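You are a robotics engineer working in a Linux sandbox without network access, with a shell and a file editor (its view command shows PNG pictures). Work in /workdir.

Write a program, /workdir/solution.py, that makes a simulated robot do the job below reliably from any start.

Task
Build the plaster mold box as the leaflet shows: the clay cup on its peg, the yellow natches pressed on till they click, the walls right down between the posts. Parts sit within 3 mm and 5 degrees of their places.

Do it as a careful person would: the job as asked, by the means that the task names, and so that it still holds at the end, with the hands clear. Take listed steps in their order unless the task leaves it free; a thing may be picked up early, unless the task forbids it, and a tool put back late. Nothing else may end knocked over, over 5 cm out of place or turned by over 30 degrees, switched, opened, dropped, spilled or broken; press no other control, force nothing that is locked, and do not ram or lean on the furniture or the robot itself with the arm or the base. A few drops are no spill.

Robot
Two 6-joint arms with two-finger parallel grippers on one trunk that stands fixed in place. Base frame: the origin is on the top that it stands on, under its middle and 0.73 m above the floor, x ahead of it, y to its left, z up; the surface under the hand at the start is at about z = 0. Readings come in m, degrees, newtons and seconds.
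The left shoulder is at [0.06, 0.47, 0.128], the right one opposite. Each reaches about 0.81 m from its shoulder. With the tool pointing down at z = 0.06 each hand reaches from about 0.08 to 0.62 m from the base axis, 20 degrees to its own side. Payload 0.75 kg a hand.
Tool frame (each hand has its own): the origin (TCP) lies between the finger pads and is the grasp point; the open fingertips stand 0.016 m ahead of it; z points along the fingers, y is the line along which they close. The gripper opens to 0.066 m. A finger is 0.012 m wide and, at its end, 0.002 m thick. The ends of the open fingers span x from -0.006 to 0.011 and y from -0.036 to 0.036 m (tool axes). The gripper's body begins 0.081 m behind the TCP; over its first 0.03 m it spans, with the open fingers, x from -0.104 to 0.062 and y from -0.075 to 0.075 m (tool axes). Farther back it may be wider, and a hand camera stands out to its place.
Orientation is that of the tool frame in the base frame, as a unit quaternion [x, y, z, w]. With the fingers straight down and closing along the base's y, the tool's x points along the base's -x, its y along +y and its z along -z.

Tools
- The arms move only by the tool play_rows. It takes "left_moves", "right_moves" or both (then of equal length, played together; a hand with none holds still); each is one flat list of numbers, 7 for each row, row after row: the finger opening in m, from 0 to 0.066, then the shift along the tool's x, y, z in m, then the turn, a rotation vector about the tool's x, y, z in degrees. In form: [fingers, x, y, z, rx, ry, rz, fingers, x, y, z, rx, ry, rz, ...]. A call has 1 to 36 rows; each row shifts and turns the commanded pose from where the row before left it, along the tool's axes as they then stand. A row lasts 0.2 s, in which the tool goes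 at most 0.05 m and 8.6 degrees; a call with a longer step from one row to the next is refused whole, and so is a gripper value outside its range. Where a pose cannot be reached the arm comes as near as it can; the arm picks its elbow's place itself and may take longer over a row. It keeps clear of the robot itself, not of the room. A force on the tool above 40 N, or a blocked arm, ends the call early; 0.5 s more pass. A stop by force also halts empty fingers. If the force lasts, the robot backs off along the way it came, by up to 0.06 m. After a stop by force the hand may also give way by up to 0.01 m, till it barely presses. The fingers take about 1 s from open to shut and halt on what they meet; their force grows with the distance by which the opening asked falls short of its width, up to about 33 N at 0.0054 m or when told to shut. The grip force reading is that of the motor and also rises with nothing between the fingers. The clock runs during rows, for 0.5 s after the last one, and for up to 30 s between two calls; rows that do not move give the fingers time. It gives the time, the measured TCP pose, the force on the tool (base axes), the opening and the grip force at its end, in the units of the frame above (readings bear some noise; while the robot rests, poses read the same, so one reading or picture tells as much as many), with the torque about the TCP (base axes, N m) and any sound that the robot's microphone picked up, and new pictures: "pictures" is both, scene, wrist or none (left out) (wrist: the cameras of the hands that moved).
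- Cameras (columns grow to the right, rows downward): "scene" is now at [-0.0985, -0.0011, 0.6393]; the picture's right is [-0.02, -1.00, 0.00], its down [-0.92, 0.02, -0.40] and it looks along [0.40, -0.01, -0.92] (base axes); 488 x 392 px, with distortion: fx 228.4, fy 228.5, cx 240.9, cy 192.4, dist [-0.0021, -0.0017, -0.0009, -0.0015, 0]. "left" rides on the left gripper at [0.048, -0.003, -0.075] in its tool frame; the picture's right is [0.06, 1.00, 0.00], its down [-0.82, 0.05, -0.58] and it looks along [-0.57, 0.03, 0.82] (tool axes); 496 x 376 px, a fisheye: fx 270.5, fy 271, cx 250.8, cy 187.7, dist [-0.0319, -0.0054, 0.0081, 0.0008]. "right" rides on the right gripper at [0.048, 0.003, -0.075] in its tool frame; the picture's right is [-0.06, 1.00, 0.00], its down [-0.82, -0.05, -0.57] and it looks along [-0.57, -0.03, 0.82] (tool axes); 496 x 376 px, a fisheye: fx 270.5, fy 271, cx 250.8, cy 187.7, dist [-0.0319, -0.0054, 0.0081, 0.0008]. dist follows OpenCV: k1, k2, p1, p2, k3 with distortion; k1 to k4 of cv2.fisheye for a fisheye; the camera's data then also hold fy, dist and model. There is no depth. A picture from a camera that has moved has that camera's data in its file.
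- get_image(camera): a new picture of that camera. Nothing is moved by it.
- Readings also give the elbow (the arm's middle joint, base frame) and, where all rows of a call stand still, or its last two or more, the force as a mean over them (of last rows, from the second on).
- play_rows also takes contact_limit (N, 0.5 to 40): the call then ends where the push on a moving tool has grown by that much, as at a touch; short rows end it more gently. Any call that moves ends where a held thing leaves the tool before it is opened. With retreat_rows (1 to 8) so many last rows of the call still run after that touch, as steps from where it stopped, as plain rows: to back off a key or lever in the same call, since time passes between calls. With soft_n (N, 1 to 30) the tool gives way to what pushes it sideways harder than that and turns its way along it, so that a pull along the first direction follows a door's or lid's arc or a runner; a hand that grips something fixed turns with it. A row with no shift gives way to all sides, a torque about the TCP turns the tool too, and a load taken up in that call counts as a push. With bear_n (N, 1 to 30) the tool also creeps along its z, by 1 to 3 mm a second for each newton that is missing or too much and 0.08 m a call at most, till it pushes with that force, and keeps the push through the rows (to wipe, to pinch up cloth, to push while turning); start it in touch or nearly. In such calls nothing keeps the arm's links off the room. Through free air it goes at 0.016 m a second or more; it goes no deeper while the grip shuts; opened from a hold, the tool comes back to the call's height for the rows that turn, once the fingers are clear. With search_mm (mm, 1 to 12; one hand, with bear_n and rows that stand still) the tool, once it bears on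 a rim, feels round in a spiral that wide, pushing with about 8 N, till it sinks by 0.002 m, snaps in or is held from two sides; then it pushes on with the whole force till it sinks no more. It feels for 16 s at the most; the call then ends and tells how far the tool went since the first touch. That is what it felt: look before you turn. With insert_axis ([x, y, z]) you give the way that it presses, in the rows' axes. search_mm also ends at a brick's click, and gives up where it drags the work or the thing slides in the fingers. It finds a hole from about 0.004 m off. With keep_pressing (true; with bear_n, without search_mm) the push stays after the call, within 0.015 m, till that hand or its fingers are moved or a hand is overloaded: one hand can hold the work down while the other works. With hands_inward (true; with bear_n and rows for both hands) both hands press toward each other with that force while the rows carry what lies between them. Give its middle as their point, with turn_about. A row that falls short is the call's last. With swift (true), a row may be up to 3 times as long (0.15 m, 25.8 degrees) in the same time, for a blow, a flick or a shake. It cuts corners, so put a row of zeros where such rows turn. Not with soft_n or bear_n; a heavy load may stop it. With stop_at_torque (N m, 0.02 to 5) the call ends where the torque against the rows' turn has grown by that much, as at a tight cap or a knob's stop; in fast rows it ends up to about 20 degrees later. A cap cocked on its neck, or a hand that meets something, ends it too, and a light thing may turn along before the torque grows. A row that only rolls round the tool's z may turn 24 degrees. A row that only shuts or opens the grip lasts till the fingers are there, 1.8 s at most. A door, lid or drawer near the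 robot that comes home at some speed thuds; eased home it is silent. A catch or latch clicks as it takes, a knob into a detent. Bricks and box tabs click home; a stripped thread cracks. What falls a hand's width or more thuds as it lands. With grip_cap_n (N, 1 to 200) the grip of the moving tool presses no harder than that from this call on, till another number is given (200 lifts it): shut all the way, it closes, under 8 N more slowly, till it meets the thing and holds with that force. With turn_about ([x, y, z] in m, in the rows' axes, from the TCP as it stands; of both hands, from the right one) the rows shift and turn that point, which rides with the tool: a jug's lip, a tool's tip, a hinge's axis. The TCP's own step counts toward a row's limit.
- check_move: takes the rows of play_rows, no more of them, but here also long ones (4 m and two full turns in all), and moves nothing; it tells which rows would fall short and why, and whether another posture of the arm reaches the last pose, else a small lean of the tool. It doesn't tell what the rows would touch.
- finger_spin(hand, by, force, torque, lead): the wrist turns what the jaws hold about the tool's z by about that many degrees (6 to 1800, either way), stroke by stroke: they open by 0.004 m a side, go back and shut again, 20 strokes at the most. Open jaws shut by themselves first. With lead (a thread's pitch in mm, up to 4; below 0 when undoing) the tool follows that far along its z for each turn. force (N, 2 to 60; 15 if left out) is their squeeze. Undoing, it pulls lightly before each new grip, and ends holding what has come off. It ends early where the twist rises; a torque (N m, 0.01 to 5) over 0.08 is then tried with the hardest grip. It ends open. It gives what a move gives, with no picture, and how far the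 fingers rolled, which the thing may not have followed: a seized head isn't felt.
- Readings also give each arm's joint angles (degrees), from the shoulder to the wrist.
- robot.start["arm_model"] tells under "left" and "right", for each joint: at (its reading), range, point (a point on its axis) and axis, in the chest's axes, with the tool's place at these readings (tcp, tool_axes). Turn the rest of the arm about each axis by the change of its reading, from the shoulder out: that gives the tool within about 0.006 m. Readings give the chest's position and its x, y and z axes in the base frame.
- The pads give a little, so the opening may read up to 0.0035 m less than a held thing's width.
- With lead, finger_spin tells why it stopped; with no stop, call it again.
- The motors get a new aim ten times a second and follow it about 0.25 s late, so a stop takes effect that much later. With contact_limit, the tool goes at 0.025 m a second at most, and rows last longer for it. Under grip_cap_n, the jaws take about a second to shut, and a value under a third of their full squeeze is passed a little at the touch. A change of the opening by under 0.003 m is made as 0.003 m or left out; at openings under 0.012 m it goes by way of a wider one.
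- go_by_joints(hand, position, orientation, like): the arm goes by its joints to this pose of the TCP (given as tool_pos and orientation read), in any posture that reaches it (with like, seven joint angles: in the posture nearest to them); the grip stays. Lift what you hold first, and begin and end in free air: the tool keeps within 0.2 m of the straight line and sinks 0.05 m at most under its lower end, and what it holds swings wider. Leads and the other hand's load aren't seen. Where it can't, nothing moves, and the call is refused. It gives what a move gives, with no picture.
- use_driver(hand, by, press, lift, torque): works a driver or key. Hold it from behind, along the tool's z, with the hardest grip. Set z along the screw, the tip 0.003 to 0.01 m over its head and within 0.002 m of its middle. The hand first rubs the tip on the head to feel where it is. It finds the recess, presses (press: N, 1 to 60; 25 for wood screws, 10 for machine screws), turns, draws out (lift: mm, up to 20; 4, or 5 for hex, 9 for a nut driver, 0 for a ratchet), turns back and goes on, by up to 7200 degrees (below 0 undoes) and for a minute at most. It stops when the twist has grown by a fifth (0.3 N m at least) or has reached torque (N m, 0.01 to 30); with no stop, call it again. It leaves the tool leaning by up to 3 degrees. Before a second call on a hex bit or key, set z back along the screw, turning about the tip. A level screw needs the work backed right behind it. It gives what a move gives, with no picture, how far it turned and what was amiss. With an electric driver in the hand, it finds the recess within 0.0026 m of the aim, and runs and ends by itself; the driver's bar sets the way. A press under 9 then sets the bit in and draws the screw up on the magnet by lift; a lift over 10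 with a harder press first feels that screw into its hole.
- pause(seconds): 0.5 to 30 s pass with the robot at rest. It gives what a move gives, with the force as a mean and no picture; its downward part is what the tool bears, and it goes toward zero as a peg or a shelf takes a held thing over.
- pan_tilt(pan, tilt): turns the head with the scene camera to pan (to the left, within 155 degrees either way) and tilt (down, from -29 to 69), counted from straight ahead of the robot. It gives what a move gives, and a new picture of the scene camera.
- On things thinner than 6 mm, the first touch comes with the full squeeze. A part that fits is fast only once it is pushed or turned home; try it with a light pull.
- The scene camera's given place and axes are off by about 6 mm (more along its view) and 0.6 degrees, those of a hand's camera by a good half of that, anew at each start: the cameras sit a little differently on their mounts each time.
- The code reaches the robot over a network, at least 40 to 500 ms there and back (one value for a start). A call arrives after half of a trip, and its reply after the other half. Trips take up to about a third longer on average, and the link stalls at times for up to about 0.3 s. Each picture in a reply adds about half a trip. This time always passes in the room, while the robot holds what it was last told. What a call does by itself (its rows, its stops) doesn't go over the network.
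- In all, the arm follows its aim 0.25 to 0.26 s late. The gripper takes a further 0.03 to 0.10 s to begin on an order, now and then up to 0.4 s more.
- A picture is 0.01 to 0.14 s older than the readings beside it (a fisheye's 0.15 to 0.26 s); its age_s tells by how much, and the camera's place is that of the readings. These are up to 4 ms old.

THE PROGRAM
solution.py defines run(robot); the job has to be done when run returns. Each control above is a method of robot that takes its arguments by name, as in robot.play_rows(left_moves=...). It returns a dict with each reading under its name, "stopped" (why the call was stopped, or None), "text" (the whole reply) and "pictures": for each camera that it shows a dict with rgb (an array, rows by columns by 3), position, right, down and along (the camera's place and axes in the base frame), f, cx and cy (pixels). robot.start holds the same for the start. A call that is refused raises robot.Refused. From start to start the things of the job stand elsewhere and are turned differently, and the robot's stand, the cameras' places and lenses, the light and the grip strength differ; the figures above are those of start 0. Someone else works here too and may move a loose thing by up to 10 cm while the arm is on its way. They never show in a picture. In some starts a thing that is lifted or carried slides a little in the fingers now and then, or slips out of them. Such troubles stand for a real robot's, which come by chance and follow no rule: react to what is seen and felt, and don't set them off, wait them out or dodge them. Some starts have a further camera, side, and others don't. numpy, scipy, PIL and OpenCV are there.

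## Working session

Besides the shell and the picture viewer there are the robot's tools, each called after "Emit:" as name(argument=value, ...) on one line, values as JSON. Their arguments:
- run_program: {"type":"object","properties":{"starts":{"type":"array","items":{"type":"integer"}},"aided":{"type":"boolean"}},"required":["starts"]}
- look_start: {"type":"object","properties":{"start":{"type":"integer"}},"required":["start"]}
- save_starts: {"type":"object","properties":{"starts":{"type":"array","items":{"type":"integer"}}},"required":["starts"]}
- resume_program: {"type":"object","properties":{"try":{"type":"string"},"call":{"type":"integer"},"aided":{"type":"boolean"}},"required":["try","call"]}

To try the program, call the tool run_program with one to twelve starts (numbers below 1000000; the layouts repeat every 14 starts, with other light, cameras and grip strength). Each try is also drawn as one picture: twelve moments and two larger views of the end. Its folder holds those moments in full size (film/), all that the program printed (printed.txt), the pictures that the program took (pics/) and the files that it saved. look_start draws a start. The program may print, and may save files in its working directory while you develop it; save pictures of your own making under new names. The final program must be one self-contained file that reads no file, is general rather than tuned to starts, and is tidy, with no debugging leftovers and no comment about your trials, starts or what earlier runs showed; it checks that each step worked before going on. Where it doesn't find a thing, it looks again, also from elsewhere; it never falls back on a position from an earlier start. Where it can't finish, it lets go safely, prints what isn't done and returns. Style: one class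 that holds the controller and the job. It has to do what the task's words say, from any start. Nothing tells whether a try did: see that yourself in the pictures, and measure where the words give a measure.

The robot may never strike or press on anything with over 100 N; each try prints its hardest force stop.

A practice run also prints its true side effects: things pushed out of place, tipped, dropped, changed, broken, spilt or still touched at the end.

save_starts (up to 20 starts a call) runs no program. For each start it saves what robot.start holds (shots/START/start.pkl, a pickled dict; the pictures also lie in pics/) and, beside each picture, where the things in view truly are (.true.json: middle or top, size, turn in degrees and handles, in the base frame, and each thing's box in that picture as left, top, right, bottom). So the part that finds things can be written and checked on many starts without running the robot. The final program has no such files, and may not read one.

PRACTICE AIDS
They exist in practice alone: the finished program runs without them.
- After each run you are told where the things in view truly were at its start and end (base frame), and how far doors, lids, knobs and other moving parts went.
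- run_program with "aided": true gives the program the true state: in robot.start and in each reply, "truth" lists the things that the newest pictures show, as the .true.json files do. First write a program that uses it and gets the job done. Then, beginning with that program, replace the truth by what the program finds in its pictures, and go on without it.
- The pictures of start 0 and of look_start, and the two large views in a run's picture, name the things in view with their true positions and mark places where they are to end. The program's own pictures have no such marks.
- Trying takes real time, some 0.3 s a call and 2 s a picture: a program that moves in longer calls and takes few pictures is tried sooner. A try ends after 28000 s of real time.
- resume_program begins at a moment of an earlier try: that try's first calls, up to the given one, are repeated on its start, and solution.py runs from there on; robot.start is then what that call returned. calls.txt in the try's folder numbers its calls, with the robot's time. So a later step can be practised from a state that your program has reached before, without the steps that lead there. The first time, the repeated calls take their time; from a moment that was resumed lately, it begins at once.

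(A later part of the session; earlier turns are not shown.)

```bash
cd /workdir && cat src/e_plan.py
```

```text
    # ---------------------------------------------------------------- finding and planning

    def set_goals(self):
        """Lists the places of the parts in the leaflet's order, with the studs found on the board."""
        cell = 0.0005
        x, y = np.meshgrid(*[np.arange(-0.055, 0.055, cell)] * 2)
        points, plans = apply(self.board, np.stack([x, y, 0 * x + STUD_HEIGHT / 2], -1)), []
        for view in self.left.views + self.right.views:
            pixels = self.project(view, points)
            plans.append(np.ma.masked_where(sample(view.free, pixels) < 0.99, sample(view.tint, pixels)))
        plan = np.ma.median(np.ma.stack(plans), 0)
        _, _, stats, centres = cv2.connectedComponentsWithStats((plan > np.ma.median(plan) / 2).filled(0).astype(np.uint8))
        studs = [at for at, area in zip(centres[1:] * cell - 0.055, stats[1:, 4]) if area > 80 and np.hypot(*at) > 0.035]
        if len(studs) != 3:
            raise Trouble("the three studs are not to be seen")
        studs.sort(key=lambda at: at[1] - 0.1 * at[0])
        quarter, a = np.pi / 2, SOCKET_AT
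        self.goals = [
            SimpleNamespace(kind=kind, name=name, on_board=place, place=self.board @ place, touched=False,
                            clicked=False, done=False)
            for kind, name, place in [
                (CUP, "cup", shift()),
                *[(NATCH, f"natch {number + 1}", shift(*at)) for number, at in enumerate(studs)],
                (POST, "far right post", shift(a, -a, -SOCKET_DEPTH)), (POST, "near right post", shift(-a, -a, -SOCKET_DEPTH)),
                (POST, "far left post", shift(a, a, -SOCKET_DEPTH)), (POST, "near left post", shift(-a, a, -SOCKET_DEPTH)),
                (WALL, "left wall", shift(0, a)), (WALL, "far wall", standing(a, 0, 0, quarter)),
                (WALL, "near wall", standing(-a, 0, 0, quarter)), (WALL, "right wall", shift(0, -a))]]

    def load(self, arm):
        """The body of the part in the hand."""
        return self.bodies([SimpleNamespace(kind=arm.held.kind, place=self.tool(arm) @ arm.hold)] if arm.held else [])

    def over_board(self, place):
        return np.abs(apply(inv(self.board), place[:3, 3])[:2]).max() < BOARD_HALF

    def put_board(self, place):
        yaw = yaw_of(self.board) + wrap(yaw_of(place) - yaw_of(self.board), np.pi / 2)
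        self.board = standing(*place[:2, 3], BOARD_TOP, yaw)
        for goal in self.goals:
            goal.place = self.board @ goal.on_board

    def locate_board(self, view):
        """The board's pose in a view, by the tops of the posts once they stand; None unless it is about as expected."""
        spread = (0.002, 0.002, 3e-4, 0.002, 0.002, 0.01)
        if all(goal.done for goal in self.goals if goal.kind is POST):
            seen = self.fit_part([view], POST_TOPS, self.board, spread, (8, 5, 3, 2, 2), screens=self.load(view.arm))
            return seen.place if seen.quality > 0.55 and seen.sight > 0.15 else None
        seen = self.fit_board(view, self.board, (6, 4, 2.5, 2), spread, self.board, self.others() + self.load(view.arm))
        return seen.place if seen.fitting > max(0.45 * seen.sight - 5, 10) else None

    def track_board(self, arm):
        """Follows the board, which stands loose; tells whether the hand's camera has seen it."""
        place = self.locate_board(self.view(arm))
        if place is not None:
            self.put_board(place)
        return place is not None

    def find_board(self, arm):
        """Seeks the board from above."""
        for stop in [(0.175, 0.12, 0.22, -90, -12), (0.18, 0.03, 0.22, -90, -12), (0.2, 0.06, 0.22, -40, -8)]:
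            for view in self.look(arm, [stop]):
                for board in (self.board, self.spot_board(view)):
                    if board is not None:
                        seen = self.fit_board(view, board, (12, 8, 5, 3, 2, 2), (0.01, 0.01, 3e-4, 0.002, 0.002, 0.1),
                                              board, self.others() + self.load(arm))
                        if seen.fitting > max(0.45 * seen.sight, 40):
                            return self.put_board(seen.place)
        raise Trouble("the board is not to be found")

    def survey(self, arm):
        """Finds the loose parts on the arm's side, from further stops while some are missing."""
        kinds = (CUP, NATCH, POST) if arm is self.left else (WALL,)
        wanted = {kind.name: sum(goal.kind is kind and not goal.done for goal in self.goals) for kind in kinds}
        rounds = ([[(0.3, 0.33, 0.22, -90, -15), (0.28, 0.2, 0.22, -90, -15), (0.1, 0.2, 0.22, -90, -15),
                    (0.1, 0.31, 0.22, -90, -20), (0.17, 0.27, 0.22, -90, -15)],
                   [(0.27, 0.38, 0.22, -90, -30), (0.33, 0.4, 0.29, -20, -10), (0.2, 0.3, 0.22, 0, -15),
                    (0.15, 0.28, 0.22, 180, -10), (0.18, 0.12, 0.22, -90, -15)]]
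                  if arm is self.left else
                  [[(0.2, 0.35, 0.22, -60, 0), (0.17, 0.26, 0.22, 0, -15), (0.18, 0.22, 0.22, -90, -15),
                    (0.12, 0.3, 0.22, -90, -10)],
                   [(0.27, 0.32, 0.22, -90, -10), (0.16, 0.26, 0.22, 180, -10), (0.22, 0.3, 0.25, -30, -10)]])
        self.fingers(arm, OPEN)
        views = []
        for stops in rounds:
            views += self.look(arm, stops)
            found = [part for kind in kinds if wanted[kind.name] for part in self.detect(views, kind)]
            if all(sum(part.kind is kind for part in found) >= wanted[kind.name] for kind in kinds):
                break
        self.loose = found + [part for part in self.loose if part.kind.name not in wanted]
        arm.surveyed = True

    def allow_for_leaflet(self):
        """Keeps clear of the leaflet, which leans back behind the board and ends short of the parts beside it."""
        rim = self.board[0, 3] + BOARD_HALF + 0.02
        end = min([part.place[1, 3] - 0.045 for part in self.loose if part.place[0, 3] > rim - 0.02] + [0.33])
        self.leaflet = [block(pose(turn([0, np.radians(20), 0]), (rim, end, 0)) @ shift(0.05, -0.4, 0.14), (0.05, 0.4, 0.14))]

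    def seated(self):
        return [goal for goal in self.goals if goal.done]

    def others(self, part=None):
        """The bodies of all parts but one."""
        return self.bodies([other for other in self.loose + self.seated() if other is not part])

    def slab(self):
        """The board's body."""
        return block(self.board @ shift(z=-BOARD_TOP / 2), (BOARD_HALF, BOARD_HALF, BOARD_TOP / 2))

    @staticmethod
    def raised(place):
        """A part's pose lifted to where it is carried; one that lies needs room to be turned upright."""
        return shift(z=CARRY + 0.045 * lying(place) - place[2, 3]) @ place

    def merit(self, arm, kind, hold, places, obstacles):
        """How good it is to have a part at these poses: free room about the hand in mm, less awkward reach."""
        tools, stretch = [place @ inv(hold) for place in places], 0.0
        fingers = FINGER + (0, kind.opening / 2, 0)
        hand = np.vstack([apply(tool, HAND) for tool in tools])
        points = np.vstack([hand] + [apply(tool, np.r_[fingers, fingers * (1, -1, 1)]) for tool in tools])
        if hand[:, 2].min() < 0.01 or points[:, 2].min() < -0.001:
            return -np.inf
        room, body, leaflet, board = (self.distance(points, blocks).min()
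                                      for blocks in (obstacles, FIXTURES, self.leaflet, [self.slab()]))
        room = min(room, self.distance(hand, [self.slab()]).min() if self.over_board(places[0]) else board)
        if min(room, body) < 0.001 or board < -0.001 or leaflet < -0.04:
            return -np.inf
        for tool in tools + [self.raised(places[0]) @ inv(hold)]:
            q = self.solve(arm, tool)
            if q is None or q[2] < 0.45:
                return -np.inf
            stretch = max(stretch, 0.3 * abs(q[5]) + abs(q[3]) + 10 * max(0.8 - q[2], 0))
        return 1000 * min(room, body, 0.012) + 300 * min(body, 0.025) + 500 * min(leaflet, 0.01) - stretch

    def turns(self, arm, kind, hold, places, obstacles):
        """The (merit, pose) of each workable way round in which a part looks the same at one of the places, best first."""
        if kind is POST:
            places = places + [place @ pose(turn([np.pi, 0, 0]), POST_LENGTH * UP) for place in places if lying(place)]
        options = []
        for place in places:
            in_socket = kind is POST and self.over_board(place) and not lying(place)
            for yaw in np.linspace(0, 2 * np.pi, kind.symmetry or 24, endpoint=False):
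                turned = place @ standing(0, 0, 0, yaw)
                poses = [turned] + ([self.corner_first(arm, turned, SOCKET_DEPTH, 0.0, 10)[0]] if in_socket else [])
                options.append((self.merit(arm, kind, hold, poses, obstacles), turned))
        return sorted((option for option in options if np.isfinite(option[0])), key=lambda option: -option[0])

    def passable(self, arm, place, hold):
        """Whether the robot's body lets the hand swing over to a part's place and go down there, with room to spare."""
        to_body = min(-place[:2, 3], (arm.points[0] - place[:3, 3])[:2], key=np.linalg.norm)
        place = shift(*(0.004 * unit(to_body)), -0.002) @ place
        try:
            path = self.swing(arm, self.raised(place) @ inv(hold))
            path = path[::-3][::-1] + self.line(arm, place @ inv(hold), start=path[-1])
            reply = self.robot.check_move(**self.rows(arm, [q + self.sag(arm, q) for q in path[-36:]]))
        except (Trouble, self.robot.Refused):
            return False
        return "short by" not in reply["text"]

    def best_turn(self, arm, kind, hold, places):
        """The best of the places, and the best way round, for a part in that hold."""
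        for _, turned in self.turns(arm, kind, hold, places, self.others())[:30]:
            if self.passable(arm, turned, hold):
                return turned
        raise Trouble(f"there is no way to bring the {kind.name} to its place in this hold")

    def choose(self, arm, parts, places, pitches):
        """Which part to take to one of the places, its pose as the hand is to face it, and the hold; or None.

        A long part is taken so near to one end that the camera sees past that end."""
        if not parts:
            return None
        kind, options = parts[0].kind, []
        aside = max(kind.half[0] + PAD[0] + 0.008 - self.lens(arm)[0, 3], 0)
        for height, pitch in product(kind.grips, pitches):
            hold = shift(*PAD) @ inv(pointing((-aside, 0, height), 0, np.radians(pitch)))
            cost = 0.2 * abs(pitch - pitches[0]) * (pitches is not STEEP_PITCHES) + 150 * (height - kind.grips[0])
            takes = [(merit, part, place) for part in parts
                     for merit, place in self.turns(arm, kind, hold, [part.place], self.others(part))]
            ends = self.turns(arm, kind, hold, places, self.others())[:6] if takes else []
            options += [(merit + ends[0][0] - cost, part, place, hold, ends) for merit, part, place in takes if ends]
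        for _, part, place, hold, ends in sorted(options, key=lambda option: -option[0])[:100]:
            if self.passable(arm, place, hold) and any(self.passable(arm, end, hold) for _, end in ends):
                return part, place, hold
        return None

    def free_spots(self, arm):
        """Poses on the table on the arm's side, well apart and as far as can be from everything that is there."""
        grid, spots = cloud((140, 170, 20), (320, 380, 20), 15) * (1, arm.side, 1), []
        room = self.distance(grid, self.others() + FIXTURES + self.leaflet + [self.slab()])
        while len(spots) < 4 and room.max() > (0.06 if spots else 0):
            spots.append(grid[room.argmax(), :2])
            room[np.linalg.norm(grid[:, :2] - spots[-1], axis=1) < 0.05] = 0
        return [standing(*spot, 0, yaw) for spot in spots for yaw in np.radians([0, 35, 70])]
```

```bash
cd /workdir && cat src/f_job.py
```

```text
    # ---------------------------------------------------------------- handling

    def carry_to(self, arm, place, tolerance, hold=None):
        """Brings the held part down to a pose from just above it."""
        hold = arm.hold if hold is None else hold
        self.move(arm, shift(z=0.008) @ place @ inv(hold))
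        self.move(arm, place @ inv(hold))
        self.settle(arm, place @ inv(hold), tolerance, hold[:3, 3])

    def bear(self, arm, stages, point=(0, 0, 0)):
        """Takes the held part through (pose, force, rows) stages; the force acts at a point of the part."""
        self.push(arm, [(place @ inv(arm.hold), np.asarray(force, float), rows) for place, force, rows in stages],
                  apply(arm.hold, point), pictures="wrist")

    def rise(self, arm):
        """Goes straight up till the hand and its load clear all parts, leaning back where the arm is too short for it."""
        tool = self.tool(arm)
        height = CARRY - apply(tool, np.r_[HAND, [0.02 * UP]])[:, 2].min()
        if arm.held:
            height = (self.raised(tool @ arm.hold) - tool @ arm.hold)[2, 3]
        if height > 0.005:
            back = unit(np.cross(UP, arm.points[0] - tool[:3, 3]))
            ends = [pose(turn(lean * back) @ tool[:3, :3], tool[:3, 3] + height * UP) for lean in np.radians([0, 5, 10, 20, -10])]
            end = next((end for end in ends if self.solve(arm, end, arm.q) is not None), ends[0])
            self.follow(arm, self.line(arm, end), learn=False, pictures="wrist")
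        if not arm.anchored:
            self.anchor(arm)

    def recheck(self, arm, part, place):
        """The part's pose in a new picture, in which the other loose parts also have to be where they were."""
        if part.kind is WALL and self.over_board(place):
            on_board = inv(self.board) @ place
            if not self.track_board(arm):
                raise Trouble("the posts are no longer where they were")
            return self.board @ on_board
        view = self.view(arm)
        for other in self.loose:
            if other is not part and not self.retrying:
                seen = self.confirm([view], other.kind, other.place, self.others(other))
                if seen.sight > 0.7 and seen.match < 0.45:
                    raise Trouble(f"a {other.kind.name} is no longer where it was")
        seen = self.confirm([view], part.kind, place, self.others(part))
        if seen.sight < 0.3:
            return place
        if seen.match < 0.6:
            raise Trouble(f"the {part.kind.name} is no longer where it was")
        return seen.place

    def measure_hold(self, arm, resting=False):
        """Finds the held part in the hand's own picture; returns its pose. It may have slid or swivelled."""
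        kind = arm.held.kind
        if abs(arm.width + 0.0012 - 2 * kind.half[1]) > 0.0035 + 0.08 * kind.half[1]:
            arm.held = None
            raise Trouble(f"the {kind.name} is not between the fingers")
        view, tool = self.view(arm), self.tool(arm)
        view.free[:] = 1
        guess = tool @ arm.hold
        pivot = pose(guess[:3, :3], apply(tool, PAD))
        model, screens = kind, []
        if kind is WALL:
            model, spread = WALL_EDGE, (0.002, 0.001, 0.002, 0.01, 0.01, 0.01) if resting else (4e-4, 3e-4, 0.002, 0.004, 0.06, 0.004)
            screens = [block(goal.place @ bar.place, bar.half) for goal in self.goals if goal.kind is POST for bar in POST.solids]
        elif kind is POST:
            spread = (0.004, 0.001, 0.004, 0.01, 0.1, 0.01)
        else:
            screens = self.others()
            spread = ((0.003, 0.002, FIXED, FIXED, FIXED, FIXED) if resting
                      else (1e-4, 1e-4, 0.004, FIXED, 0.1 if kind is CUP else FIXED, FIXED))
        reaches = (14, 9, 5, 3, 2, 2)
        best = self.fit_part([view], model, guess, spread, reaches[kind is not WALL:], pivot, screens)
        before_rack = kind is WALL and not self.over_board(guess)
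        if best.match < (0.6 if before_rack else 0.85 if kind.symmetry else 0.7) and not resting:
            starts = [pivot @ exp(np.array([0, 0, 0, 0, swivel, 0])) @ shift(z=-drop) @ inv(pivot) @ guess
                      for drop in np.arange(-0.012, 0.8 * kind.height, 0.006)
                      for swivel in np.radians((0,) if kind is NATCH else (0, -7, 7, -14, 14, -21, 21))]
            fits = [self.fit_part([view], model, start, spread, reaches, pivot, screens) for start in starts]
            best = max([best] + [fit for fit in fits if fit.match > best.match + 0.06
                                 and fit.sight > (0.15 if kind is WALL else 0.5)], key=lambda fit: fit.match)
        if best.match > 0.6:
            arm.hold = inv(tool) @ best.place
        return tool @ arm.hold

    def pick(self, arm, part, place, hold):
        """Takes a part, looking at it again on the way down, and lifts it."""
        kind = part.kind
        self.fingers(arm, kind.opening)
        self.travel(arm, self.raised(place) @ inv(hold), pictures="wrist")
        place = self.recheck(arm, part, place)
        over = kind.height - apply(inv(hold), PAD)[2] + 0.015
        self.move(arm, shift(z=over) @ place @ inv(hold), pictures="wrist")
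        place = self.recheck(arm, part, place)
        self.carry_to(arm, place, 0.001, hold)
        self.fingers(arm, 0.0, pictures="wrist")
        self.loose = [other for other in self.loose if other is not part]
        arm.held, arm.hold = part, inv(self.tool(arm)) @ place
        part.place = self.measure_hold(arm, resting=True)
        self.rise(arm)
        self.measure_hold(arm)

    def release(self, arm):
        """Eases off, opens the fingers and goes up; returns the views that were had on the way."""
        kind = arm.held.kind
        self.bear(arm, [(self.tool(arm) @ arm.hold, -UP, 3)])
        self.fingers(arm, kind.opening, pictures="wrist")
        arm.held, views = None, [self.view(arm)]
        self.rise(arm)
        return views + [self.view(arm)]

    # ---------------------------------------------------------------- seating the parts

    def hover(self, arm, place, above):
        """Holds the part at a pose counted from its place, corrected by pictures. Returns the place as last seen."""
        on_board = inv(self.board) @ place
        self.carry_to(arm, place @ above, 0.001)
        for _ in range(3):
            self.play(arm, [arm.aim] * 2, pictures="wrist")
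            seen = self.measure_hold(arm)
            if self.over_board(place):
                self.track_board(arm)
            place = self.board @ on_board
            off = log(inv(place @ above) @ seen)
            if np.linalg.norm(off * (1, 1, 0.3, 0.02, 0.02, 0.06)) < 0.0008:
                break
            self.move(arm, place @ above @ inv(arm.hold))
            self.settle(arm, place @ above @ inv(arm.hold), 0.0005, arm.hold[:3, 3])
            if np.linalg.norm(off[:3]) < 0.002:
                break
        return place

    def seat_round(self, arm, place):
        """Presses the cup over its peg, or a natch on to its stud; if it catches, feels round for the way in."""
        kind = arm.held.kind
        pin, force = (PEG_HEIGHT, 6) if kind is CUP else (STUD_HEIGHT, 24)
        for attempt in range(2):
            place = self.hover(arm, place, shift(z=pin + 0.003))
            arm.heard = ""
            if attempt == 0:
                self.bear(arm, [(place, -2 * UP, 6), (place, -force * UP, 8)])
            else:
                down = inv(self.tool(arm))[:3, :3] @ -UP
                self.read(arm, self.robot.play_rows(**{arm.name + "_moves": [0.0] * 21}, bear_n=max(force, 10),
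                                                    search_mm=4, insert_axis=down.tolist(), pictures="wrist"))
                arm.aim, arm.anchored, arm.pushing = arm.q, False, None
            if "snap" in arm.heard or self.measure_hold(arm)[2, 3] < place[2, 3] + min(0.6 * pin, 0.003):
                return
            self.rise(arm)
            self.measure_hold(arm)
        raise Trouble(f"the {kind.name} does not go on")

    def press_home(self, goal):
        """Presses a natch that is over its stud from above, with the fingers shut, till it clicks."""
        arm, hold = self.use(self.arm_for(goal)), shift(*TIP) @ inv(pointing(NATCH.height * UP, 0))
        on_natch = inv(goal.place) @ self.best_turn(arm, NATCH, hold, [goal.place]) @ inv(hold)
        self.fingers(arm, 0.0)
        self.travel(arm, self.raised(goal.place) @ on_natch)
        for height in (0.02, 0.005):
            self.move(arm, shift(z=height) @ goal.place @ on_natch, pictures="wrist")
            self.track_board(arm)
        self.settle(arm, shift(z=0.004) @ goal.place @ on_natch, 0.0007, TIP)
        arm.heard = ""
        self.push(arm, [(goal.place @ on_natch, -force * UP, rows) for force, rows in ((2, 5), (28, 10), (1, 4))], TIP)
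        goal.clicked = "snap" in arm.heard
        self.rise(arm)
        if not goal.clicked:
            raise Trouble("the natch has not clicked")

    @staticmethod
    def corner_first(arm, place, height, inset, degrees):
        """A post's pose over its socket, leaning toward the arm with that foot corner lowest; and that corner."""
        toward = np.array([-1.0, np.sign(apply(inv(place), arm.points[0])[1]), 0.0])
        lean = pose(turn(np.cross(UP, unit(toward)) * np.radians(degrees)))
        return (place @ shift(*((POST_HALF - inset) * toward + height * UP)) @ lean @ shift(*(-POST_HALF * toward)),
                POST_HALF * toward)

    def seat_post(self, arm, place):
        """Dips a post's corner into the socket, draws it into the socket's corner, rights it and presses it down."""
        def at(depth, inset, degrees):
            return self.corner_first(arm, place, SOCKET_DEPTH - depth, inset, degrees)[0]
        corner = self.corner_first(arm, place, 0, 0, 0)[1]
        side = place[:3, :3] @ corner / POST_HALF
        for _ in range(4):
            self.move(arm, at(-0.03, 0.0025, 10) @ inv(arm.hold), pictures="wrist")
            self.measure_hold(arm)
            place = self.hover(arm, place, inv(place) @ at(-0.004, 0.0025, 10))
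            self.bear(arm, [(at(0.0025, 0.0025, 10), -UP, 4), (at(0.003, -0.0015, 10), 0.3 * side - UP, 4),
                            (at(0.006, -0.0015, 6), 0.3 * side - 2.5 * UP, 4), (at(0.01, -0.001, 0), -2.5 * UP, 5)], corner)
            if self.measure_hold(arm)[2, 3] < place[2, 3] + SOCKET_DEPTH - 0.004:
                self.bear(arm, [(place, -2 * UP, 5), (place, -7 * UP, 3)])
                if self.measure_hold(arm)[2, 3] < place[2, 3] + 0.002:
                    return
            self.rise(arm)
        raise Trouble("the post does not go into its socket")

    def seat_wall(self, arm, place):
        """Dips a wall into the posts' slots or the rack, trying nearby if it catches, and pushes it right down."""
        rim = POST_LENGTH - SOCKET_DEPTH if self.over_board(place) else RACK_TOP - RACK_FLOOR
        for x, y in 0.001 * np.array([(0, 0), (0, 0), (0, 1), (0, -1), (1, 0), (-1, 0), (1, 1), (-1, -1)]):
            place = self.hover(arm, place, shift(x, y, rim + 0.003))
            for stage in (shift(x, y, rim - 0.006), shift(z=max(rim - 0.016, 0.002))):
                self.bear(arm, [(place @ stage, 0 * UP, 6)])
                ends = apply(inv(place @ stage) @ self.measure_hold(arm), [(WALL_HALF, 0, 0), (-WALL_HALF, 0, 0)])
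                if ends[:, 2].max() > 0.004:
                    break
            else:
                self.bear(arm, [(place, 0 * UP, 11), (place, -6 * UP, 3)])
                if apply(self.tool(arm), arm.hold[:3, 3])[2] < place[2, 3] + 0.0025:
                    return
            self.rise(arm)
            self.measure_hold(arm)
        raise Trouble("the wall does not go into its slots")

    def insert(self, arm, goal):
        """Carries the held part to its goal, seats it, lets go and looks whether it sits right."""
        kind = goal.kind
        for _ in range(3):
            place = self.best_turn(arm, kind, arm.hold, [goal.place])
            turned = inv(goal.place) @ place
            self.travel(arm, self.raised(place) @ inv(arm.hold), pictures="wrist")
            self.measure_hold(arm)
            if self.track_board(arm):
                break
            self.find_board(arm)
            if np.linalg.norm((goal.place - place)[:2, 3]) < 0.004:
                self.travel(arm, self.raised(goal.place @ turned) @ inv(arm.hold))
                break
        else:
            raise Trouble("the board does not stay in its place")
        goal.touched = True
        {"post": self.seat_post, "wall": self.seat_wall}.get(kind.name, self.seat_round)(arm, goal.place @ turned)
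        goal.clicked = kind is NATCH and "snap" in arm.heard
        if not self.sits_right(self.seen_at(self.release(arm), goal), goal):
            raise Trouble(f"the {goal.name} does not sit right")

    def seen_at(self, views, goal):
        """The part that the views show in a goal's seat, or standing too high in it; None if there is none."""
        for view in views:
            seen = self.locate_board(view)
            view.camera = view.camera if seen is None else self.board @ inv(seen) @ view.camera
        screens = self.others(goal) + [self.slab()] * (goal.kind is POST)
        spread = np.repeat([0.003, 0.05 if goal.kind.symmetry else FIXED], 3)
        for high in np.arange(0, WALL_HEIGHT if goal.kind is WALL else SOCKET_DEPTH + 0.001, 0.006):
            seen = self.fit_part(views, goal.kind, goal.place @ shift(z=high), spread, screens=screens)
            if seen.quality > (0.75 if high else 0.55):
                return seen
        return None

    @staticmethod
    def sits_right(part, goal):
        if part is None:
            return False
        off = log(inv(goal.place) @ part.place) * (1, 1, 0.5 if goal.kind is CUP else 1, 1, 1, 1)
        return goal.clicked or (np.linalg.norm(off[:3]) < 0.003 and np.linalg.norm(off[3:]) < np.radians(5))

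    def inspect(self, goal):
        """Looks from two sides for a part at the goal."""
        arm = self.use(self.arm_for(goal))
        self.fingers(arm, OPEN)
        x, y = goal.place[0, 3], arm.side * goal.place[1, 3]
        views = self.look(arm, [(x - 0.02, y + 0.04, 0.2, -75, 0), (x + 0.01, y + 0.07, 0.2, -105, 5)])
        if not self.track_board(arm):
            self.find_board(arm)
        return self.seen_at(views, goal)

    # ---------------------------------------------------------------- the job

    def arm_for(self, goal):
        return self.right if goal.kind is WALL and goal.name != "left wall" else self.left

    def use(self, arm):
        """Makes room for an arm by parking the other."""
        other = self.right if arm is self.left else self.left
        if other.side * self.tool(other)[1, 3] < 0.3:
            self.park(other)
        return arm

    def prepare(self):
        """Learns the arms' errors and the board's place, and finds the first parts."""
        arms = self.right, self.left
        for arm in arms:
            self.anchor(arm)
            self.park(arm)
        for higher in (0.0, 0.03, 0.06):
            try:
                for arm in arms:
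                    self.study_board(self.use(arm), higher)
                self.calibrate(arms)
                self.set_goals()
                break
            except Trouble as trouble:
                print(f"Looking again: {trouble}.")
        else:
            raise Trouble("the board cannot be made out")
        self.survey(self.left)
        self.allow_for_leaflet()

    def rearrange(self, arm, parts):
        """Stands a part that has fallen, or is hard to get at, on a free spot; else clears a post out of its way,
        or at least lays it where there is more room."""
        spots = self.free_spots(arm)
        in_the_way = [post for post in self.loose if post.kind is POST and not lying(post.place)
                      and any(0 < self.gap(part, post) < 0.1 for part in parts)]
        fallen = [part for part in parts if lying(part.place)]
        flat = [self.laid(part.kind, spot @ standing(0, 0, 0, yaw)) for part in fallen[:1] for spot in spots
                for yaw in (0, np.pi / 2)]
        for things, places, pitches in ((parts, spots, STEEP_PITCHES), (in_the_way, spots, POST.pitches),
                                        (fallen, flat, STEEP_PITCHES)):
            choice = self.choose(arm, things, places, pitches)
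            if choice:
                self.pick(arm, *choice)
                return self.set_down(arm, places)

    def bring(self, goal, part=None):
        """Takes that part, or else the handiest loose one, and seats it at the goal."""
        arm, kind = self.use(self.arm_for(goal)), goal.kind
        if not (part or arm.surveyed):
            self.survey(arm)
        parts = [part] if part else [other for other in self.loose if other.kind is kind]
        choice = self.choose(arm, parts, [goal.place], kind.pitches)
        if choice is None:
            if kind is not WALL:
                self.rearrange(arm, parts)
            raise Trouble(f"no {kind.name} was ready to be taken")
        self.pick(arm, *choice)
        self.insert(arm, goal)

    def relay(self, goal):
        """The left wall's place is beyond the right arm, which hands a wall over by standing it in the far slots."""
        station = next(other for other in self.goals if other.name == "far wall")
        self.fill(station)
        self.bring(goal, SimpleNamespace(kind=WALL, place=station.place))
        station.touched = False

    def fill(self, goal):
        """Sees to it that a part sits right at the goal, where an earlier attempt may have left one."""
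        part = self.inspect(goal) if goal.touched else None
        if part is None and goal.name == "left wall":
            self.relay(goal)
        elif not self.sits_right(part, goal):
            self.bring(goal, part)
        if goal.kind is NATCH and not goal.clicked:
            self.press_home(goal)

    def set_down(self, arm, places):
        """Puts the held part down at one of the places: on the table, in the rack or between two posts."""
        self.rise(arm)
        self.measure_hold(arm)
        place = self.best_turn(arm, arm.held.kind, arm.hold, places)
        self.travel(arm, self.raised(place) @ inv(arm.hold))
        if arm.held.kind is WALL and place[2, 3] > RACK_FLOOR - 0.001:
            self.seat_wall(arm, place)
        else:
            self.hover(arm, place, inv(place) @ shift(z=0.004) @ place)
            self.bear(arm, [(place, -2 * UP, 4)])
        self.release(arm)

    def recover(self, arm):
        """Gets the hand empty and clear after a step has failed. A part goes back to where it stood, or else to a
        free spot; one that has slid up between the fingers is let go just above it."""
        arm.surveyed = False
        for attempt, gap in enumerate((0.0, 0.0, 0.003, 0.01)):
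            try:
                if arm.held:
                    goes_back = attempt == 0 and (arm.held.kind is WALL or not self.over_board(arm.held.place))
                    spots = [shift(z=gap) @ spot for spot in self.free_spots(arm)]
                    self.set_down(arm, [arm.held.place] if goes_back else spots)
                elif arm.opening == 0:
                    self.fingers(arm, min(arm.width + 0.012, OPEN))
                return self.rise(arm)
            except Trouble:
                continue
        raise Trouble(f"the {arm.name} hand cannot get clear")

    def mount(self, goal):
        for attempt in range(8):
            self.retrying = attempt > 0
            try:
                self.fill(goal)
                goal.done = True
                return
            except Trouble as trouble:
                print(f"Another attempt at the {goal.name}: {trouble}.")
                for arm in (self.left, self.right):
                    self.recover(arm)
        raise Trouble(f"the {goal.name} could not be put in place")

    def check_box(self):
        """Looks the finished box over; a wall that has come up is seated again."""
        arm = self.use(self.right)
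        self.fingers(arm, OPEN)
        x, y = self.board[0, 3], -self.board[1, 3]
        views = self.look(arm, [(x, y + 0.03, 0.21, -90, 0), (x, y + 0.07, 0.21, -60, -10), (x, y + 0.1, 0.21, -115, 0)])
        for goal in self.goals:
            goal.done = self.sits_right(self.seen_at(views, goal), goal) or self.sits_right(self.inspect(goal), goal)
            if goal.kind is WALL and not goal.done:
                self.mount(goal)

    def withdraw(self, arm):
        try:
            self.recover(arm)
            self.park(arm)
        except (Trouble, self.robot.Refused) as trouble:
            print(f"The {arm.name} hand is not clear: {trouble}.")

    def run(self):
        try:
            self.prepare()
            for goal in self.goals:
                self.mount(goal)
            self.check_box()
        except (Trouble, self.robot.Refused) as trouble:
            print(f"Giving up: {trouble}.")
        for arm in sorted((self.left, self.right), key=lambda arm: arm.side * self.tool(arm)[1, 3]):
            self.withdraw(arm)
        missing = [goal.name for goal in self.goals if not goal.done] if self.goals else ["all parts"]
        print("Not done: " + ", ".join(missing) + "." if missing else "The mold box is built.")
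```

```bash
cd /workdir && cat src/b_kin.py
```

```text
    # ---------------------------------------------------------------- kinematics

    def make_arm(self, name, side):
        start = self.robot.start
        model, chest = start["arm_model"][name], np.array(start["chest position"])
        tool_axes = Rotation.from_matrix(np.array(model["tool_axes"]).T).as_matrix()
        arm = SimpleNamespace(
            name=name, side=side, q0=np.radians(model["at"])[JOINTS],
            points=np.array(model["point"])[JOINTS] + chest, axes=unit(np.array(model["axis"])[JOINTS]),
            limits=np.radians(model["range"])[JOINTS], tool0=pose(tool_axes, model["tcp"] + chest),
            calibration=np.zeros(len(CALIBRATION_SPREAD)), views=[], bias=np.zeros(6), opening=OPEN,
            pushing=None, lead=np.zeros(6), held=None, hold=None, heard="", surveyed=False, gain=None)
        self.read(arm, start)
        picture = start["pictures"][name]
        axes = Rotation.from_matrix(np.c_[picture["right"], picture["down"], picture["along"]]).as_matrix()
        arm.mount = inv(arm.tool0) @ pose(axes, picture["position"])
        arm.aim, arm.anchored = arm.q + self.sag(arm, arm.q), False
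        return arm

    @staticmethod
    def chain(arm, q):
        """Tool pose as the motors would read it, and each joint's axis and place."""
        turns = turn(arm.axes * (q - arm.q0)[..., None])
        link = np.broadcast_to(np.eye(4), turns.shape[:-2] + (4, 4)).copy()
        link[..., :3, :3] = turns
        link[..., :3, 3] = arm.points - (turns @ arm.points[..., None])[..., 0]
        for j in range(1, 6):
            link[..., j, :, :] = link[..., j - 1, :, :] @ link[..., j, :, :]
        axes = (link[..., :3, :3] @ arm.axes[..., None])[..., 0]
        points = (link[..., :3, :3] @ arm.points[..., None])[..., 0] + link[..., :3, 3]
        return link[..., 5, :, :] @ arm.tool0, axes, points

    def jacobian(self, arm, q):
        tool, axes, points = self.chain(arm, q)
        return np.c_[np.cross(axes, tool[:3, 3] - points), axes].T

    def gravity(self, arm, q):
        """Rough torque of the arm's own weight about each joint."""
        tool, axes, points = self.chain(arm, q)
        weights = [(1, 8.0, (points[..., 1, :] + points[..., 2, :]) / 2),
                   (3, 8.0, 0.25 * points[..., 2, :] + 0.75 * points[..., 4, :]),
                   (4, 9.0, tool[..., :3, 3] - 0.11 * tool[..., :3, 2])]
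        torque = np.zeros(q.shape)
        for last, weight, centre in weights:
            about = (axes * np.cross(centre[..., None, :] - points, -weight * UP)).sum(-1)
            torque[..., :last + 1] += about[..., :last + 1]
        return torque

    def tool(self, arm, q=None, calibration=None):
        """Where the tool truly is at the motor readings q."""
        q = arm.q if q is None else q
        c = arm.calibration if calibration is None else calibration
        bent = q + np.r_[0, c[6:11]] + np.r_[0, c[17:21], 0] * self.gravity(arm, q)
        base = shift(*arm.points[0])
        return base @ exp(c[:6]) @ inv(base) @ self.chain(arm, bent)[0]

    @staticmethod
    def lens(arm, calibration=None):
        """The camera's pose in the tool frame."""
        return arm.mount @ exp((arm.calibration if calibration is None else calibration)[11:17])

    def solve(self, arm, target, q=None):
        """Motor readings that put the tool at the target, or None where it is out of easy reach."""
        if q is None:
            wrist = apply(target, (0, 0, -0.2)) - arm.points[1]
            home = self.chain(arm, arm.q0)[2][4] - arm.points[1]
            swing = wrap(np.arctan2(wrist[1], wrist[0]) - np.arctan2(home[1], home[0]))
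            q = np.array([arm.q0[0] + swing * arm.axes[0, 2], 0.0, 1.6, 0.0, 1.5, 0.0])
            roll = log(inv(self.chain(arm, q)[0]) @ target)[5]
            q[5] = roll * np.sign(arm.axes[5] @ arm.tool0[:3, 2])
        for _ in range(40):
            now = self.tool(arm, q)
            error = np.r_[target[:3, 3] - now[:3, 3], log(target @ inv(now))[3:]]
            if np.abs(error).max() < 1e-5:
                within = (q > arm.limits[:, 0] + 0.05) & (q < arm.limits[:, 1] - 0.05)
                return q if within.all() and q[2] > 0.3 and q[4] > 0.35 else None
            jacobian = self.jacobian(arm, q)
            step = np.linalg.solve(jacobian.T @ jacobian + 1e-5 * np.eye(6), jacobian.T @ error)
            q = q + step * min(1.0, 0.4 / np.abs(step).max())
        return None

    # ---------------------------------------------------------------- motion

    def read(self, arm, reply):
        """Takes the arm's state from a reply; the tool pose refines the coarse joint readings."""
        q = np.radians(reply[arm.name + "_joint angles"])[JOINTS]
        seen = pose(Rotation.from_quat(reply[arm.name + "_orientation"]).as_matrix(), reply[arm.name + "_tool_pos"])
        tool = self.chain(arm, q)[0]
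        error = np.r_[seen[:3, 3] - tool[:3, 3], log(seen @ inv(tool))[3:]]
        weight = np.repeat([10.0, 1.7], 3)
        system = np.r_[self.jacobian(arm, q) * weight[:, None], np.eye(6)]
        arm.q = q + np.linalg.lstsq(system, np.r_[error * weight, np.zeros(6)], rcond=None)[0]
        arm.width, arm.reply = reply[arm.name + "_width"], reply
        arm.heard += "".join(line for line in reply["text"].splitlines() if line.startswith("heard"))

    def sag(self, arm, q):
        """How far each joint's aim must lie from where it is to rest."""
        return np.radians([0, -0.135, -0.11, 0, 0, 0]) * self.gravity(arm, q) + arm.bias

    def friction(self, arm, q):
        """How far each joint trails its aim while it moves."""
        return np.radians([0.15, 0.2, 0.42, 0.2, 0.2, 0.15]
                          + np.array([0, 0.07, 0, 0, 0, 0]) * np.abs(self.gravity(arm, q)))

    def rows(self, arm, aims):
        """The rows that take the arm's aim through these joint positions."""
        tools = self.chain(arm, np.array([arm.aim, *aims]))[0]
        steps = log(inv(tools[:-1]) @ tools[1:])
        rows = np.c_[np.full(len(steps), arm.opening), steps[:, :3], np.degrees(steps[:, 3:])]
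        return {arm.name + "_moves": rows.ravel().tolist()}

    def play(self, arm, aims, **options):
        """Plays one row for each joint aim, split up where a step is too long."""
        steps, last = [], arm.aim
        for aim in aims:
            step = log(inv(self.chain(arm, last)[0]) @ self.chain(arm, aim)[0])
            count = int(max(np.linalg.norm(step[:3]) / 0.04, np.linalg.norm(step[3:]) / 0.13)) + 1
            steps += [last + (aim - last) * (k + 1) / count for k in range(count)]
            last = aim
        pictures = options.pop("pictures", "none")
        for first in range(0, len(steps), 36):
            reply = self.robot.play_rows(**self.rows(arm, steps[first:first + 36]), **options,
                                         pictures=pictures if first + 36 >= len(steps) else "none")
            self.read(arm, reply)
            arm.aim = steps[first:first + 36][-1]
            if reply["stopped"] or "out of reach" in reply["text"]:
                arm.aim, arm.anchored = arm.q + self.sag(arm, arm.q), False
                return False
        return True

    def anchor(self, arm):
        """Gives the arm an absolute aim at the place where it stands, in free air."""
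        arm.bias = np.zeros(6)
        aim = arm.q + self.sag(arm, arm.q)
        tool = self.chain(arm, aim)[0]
        try:
            self.read(arm, self.robot.go_by_joints(
                hand=arm.name, position=tool[:3, 3].tolist(),
                orientation=Rotation.from_matrix(tool[:3, :3]).as_quat().tolist(),
                like=np.degrees(np.insert(aim, 2, 0.0)).tolist()))
        except self.robot.Refused:
            return
        arm.aim, arm.anchored = aim, True

    def follow(self, arm, path, learn=True, **options):
        """Goes through joint positions, leading each joint by its friction, and comes to rest."""
        path, arm.pushing, arm.lead = np.array([arm.q] + list(path)), None, np.zeros(6)
        steps = np.diff(path, axis=0)
        lead = np.tanh(steps / (np.radians(0.06) / len(steps)))
        aims = path[1:] + self.sag(arm, path[1:]) + lead * self.friction(arm, path[1:])
        rest = path[-1] + self.sag(arm, path[-1])
        if not self.play(arm, [*aims, aims[-1], aims[-1]] + [rest] * (3 if "pictures" in options else 1), **options):
            return False
        if learn:
            arm.bias += 0.3 * np.clip(path[-1] - arm.q, -0.02, 0.02)
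        return True

    def line(self, arm, target, step=0.012, start=None):
        """Joint positions along the straight line to the target."""
        q = arm.q if start is None else start
        begin = self.tool(arm, q)
        way = np.r_[target[:3, 3] - begin[:3, 3], log(target @ inv(begin))[3:]]
        count = int(max(np.linalg.norm(way[:3]) / step, np.linalg.norm(way[3:]) / 0.08)) + 1
        path = []
        for k in np.arange(1, count + 1) / count:
            q = self.solve(arm, pose(turn(k * way[3:]) @ begin[:3, :3], begin[:3, 3] + k * way[:3]), q)
            if q is None:
                raise Trouble(f"the {arm.name} arm cannot reach its goal")
            path.append(q)
        return path

    def move(self, arm, target, step=0.012, **options):
        if not self.follow(arm, self.line(arm, target, step), **options):
            raise Trouble(f"the {arm.name} arm was stopped on its way")

    def swing(self, arm, target):
        """Joint positions to the target by way of the free lane between the mast and the leaflet."""
        goal = self.solve(arm, target)
        if goal is None:
            raise Trouble(f"the {arm.name} arm cannot reach its goal")
        ends = self.tool(arm)[:3, 3], target[:3, 3]
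        route = np.array([ends[0], *ends, ends[1]])
        if np.linalg.norm(ends[1] - ends[0]) > 0.1:
            route[1:3, 0], route[1:3, 2] = np.clip(route[1:3, 0], 0.13, 0.26), route[:, 2].max()
        way = np.r_[0, np.cumsum(np.linalg.norm(np.diff(route, axis=0), axis=1) + 1e-6)]
        count = int(max(np.abs(goal - arm.q).max() / 0.09, way[-1] / 0.025)) + 3
        path = []
        for k in (1 - np.cos(np.pi * np.arange(1, count + 1) / count)) / 4 + np.arange(1, count + 1) / count / 2:
            q = arm.q + k * (goal - arm.q)
            position = [np.interp(k * way[-1], way, route[:, axis]) for axis in range(3)]
            path.append(self.solve(arm, pose(self.tool(arm, q)[:3, :3], position), q))
        return [q for q in path if q is not None]

    def travel(self, arm, target, **options):
        if not self.follow(arm, self.swing(arm, target), **options):
            raise Trouble(f"the {arm.name} arm was stopped on its way")

    def settle(self, arm, target, tolerance, point=(0, 0, 0), tries=5):
        """Corrects the arm till a point of the tool is where the target has it."""
        for _ in range(tries):
            miss = apply(target, point) - apply(self.tool(arm), point)
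            if np.linalg.norm(miss * (1, 1, 0.5)) < tolerance:
                return True
            self.move(arm, target)
        return False

    def push(self, arm, stages, point, **options):
        """Goes through (tool pose, force, rows) stages, bearing with each force at a point of the tool."""
        aims, (q, force) = [], arm.pushing or (arm.q, np.zeros(3))
        for target, next_force, count in stages:
            goal = self.solve(arm, target, q)
            if goal is None:
                raise Trouble(f"the {arm.name} arm cannot reach its goal")
            moving = np.tanh((goal - q) / np.radians(0.06))
            arm.lead = np.where(np.abs(goal - q) > 1e-4, moving, arm.lead)
            for k in np.arange(1, count + 1) / count:
                now = q + k * (goal - q)
                place = apply(self.tool(arm, now), point)
                lever = [apply(self.tool(arm, now + 1e-4 * joint), point) - place for joint in np.eye(6)]
                torque = np.array(lever) / 1e-4 @ (force + k * (next_force - force))
                aims.append(now + self.sag(arm, now) + arm.lead * self.friction(arm, now) + torque / STIFFNESS)
            q, force = goal, np.asarray(next_force, float)
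        arm.pushing = q, force
        return self.play(arm, aims + aims[-1:], **options)

    def fingers(self, arm, opening, **options):
        arm.opening = opening
        self.play(arm, [arm.aim] * 3, **options)
```

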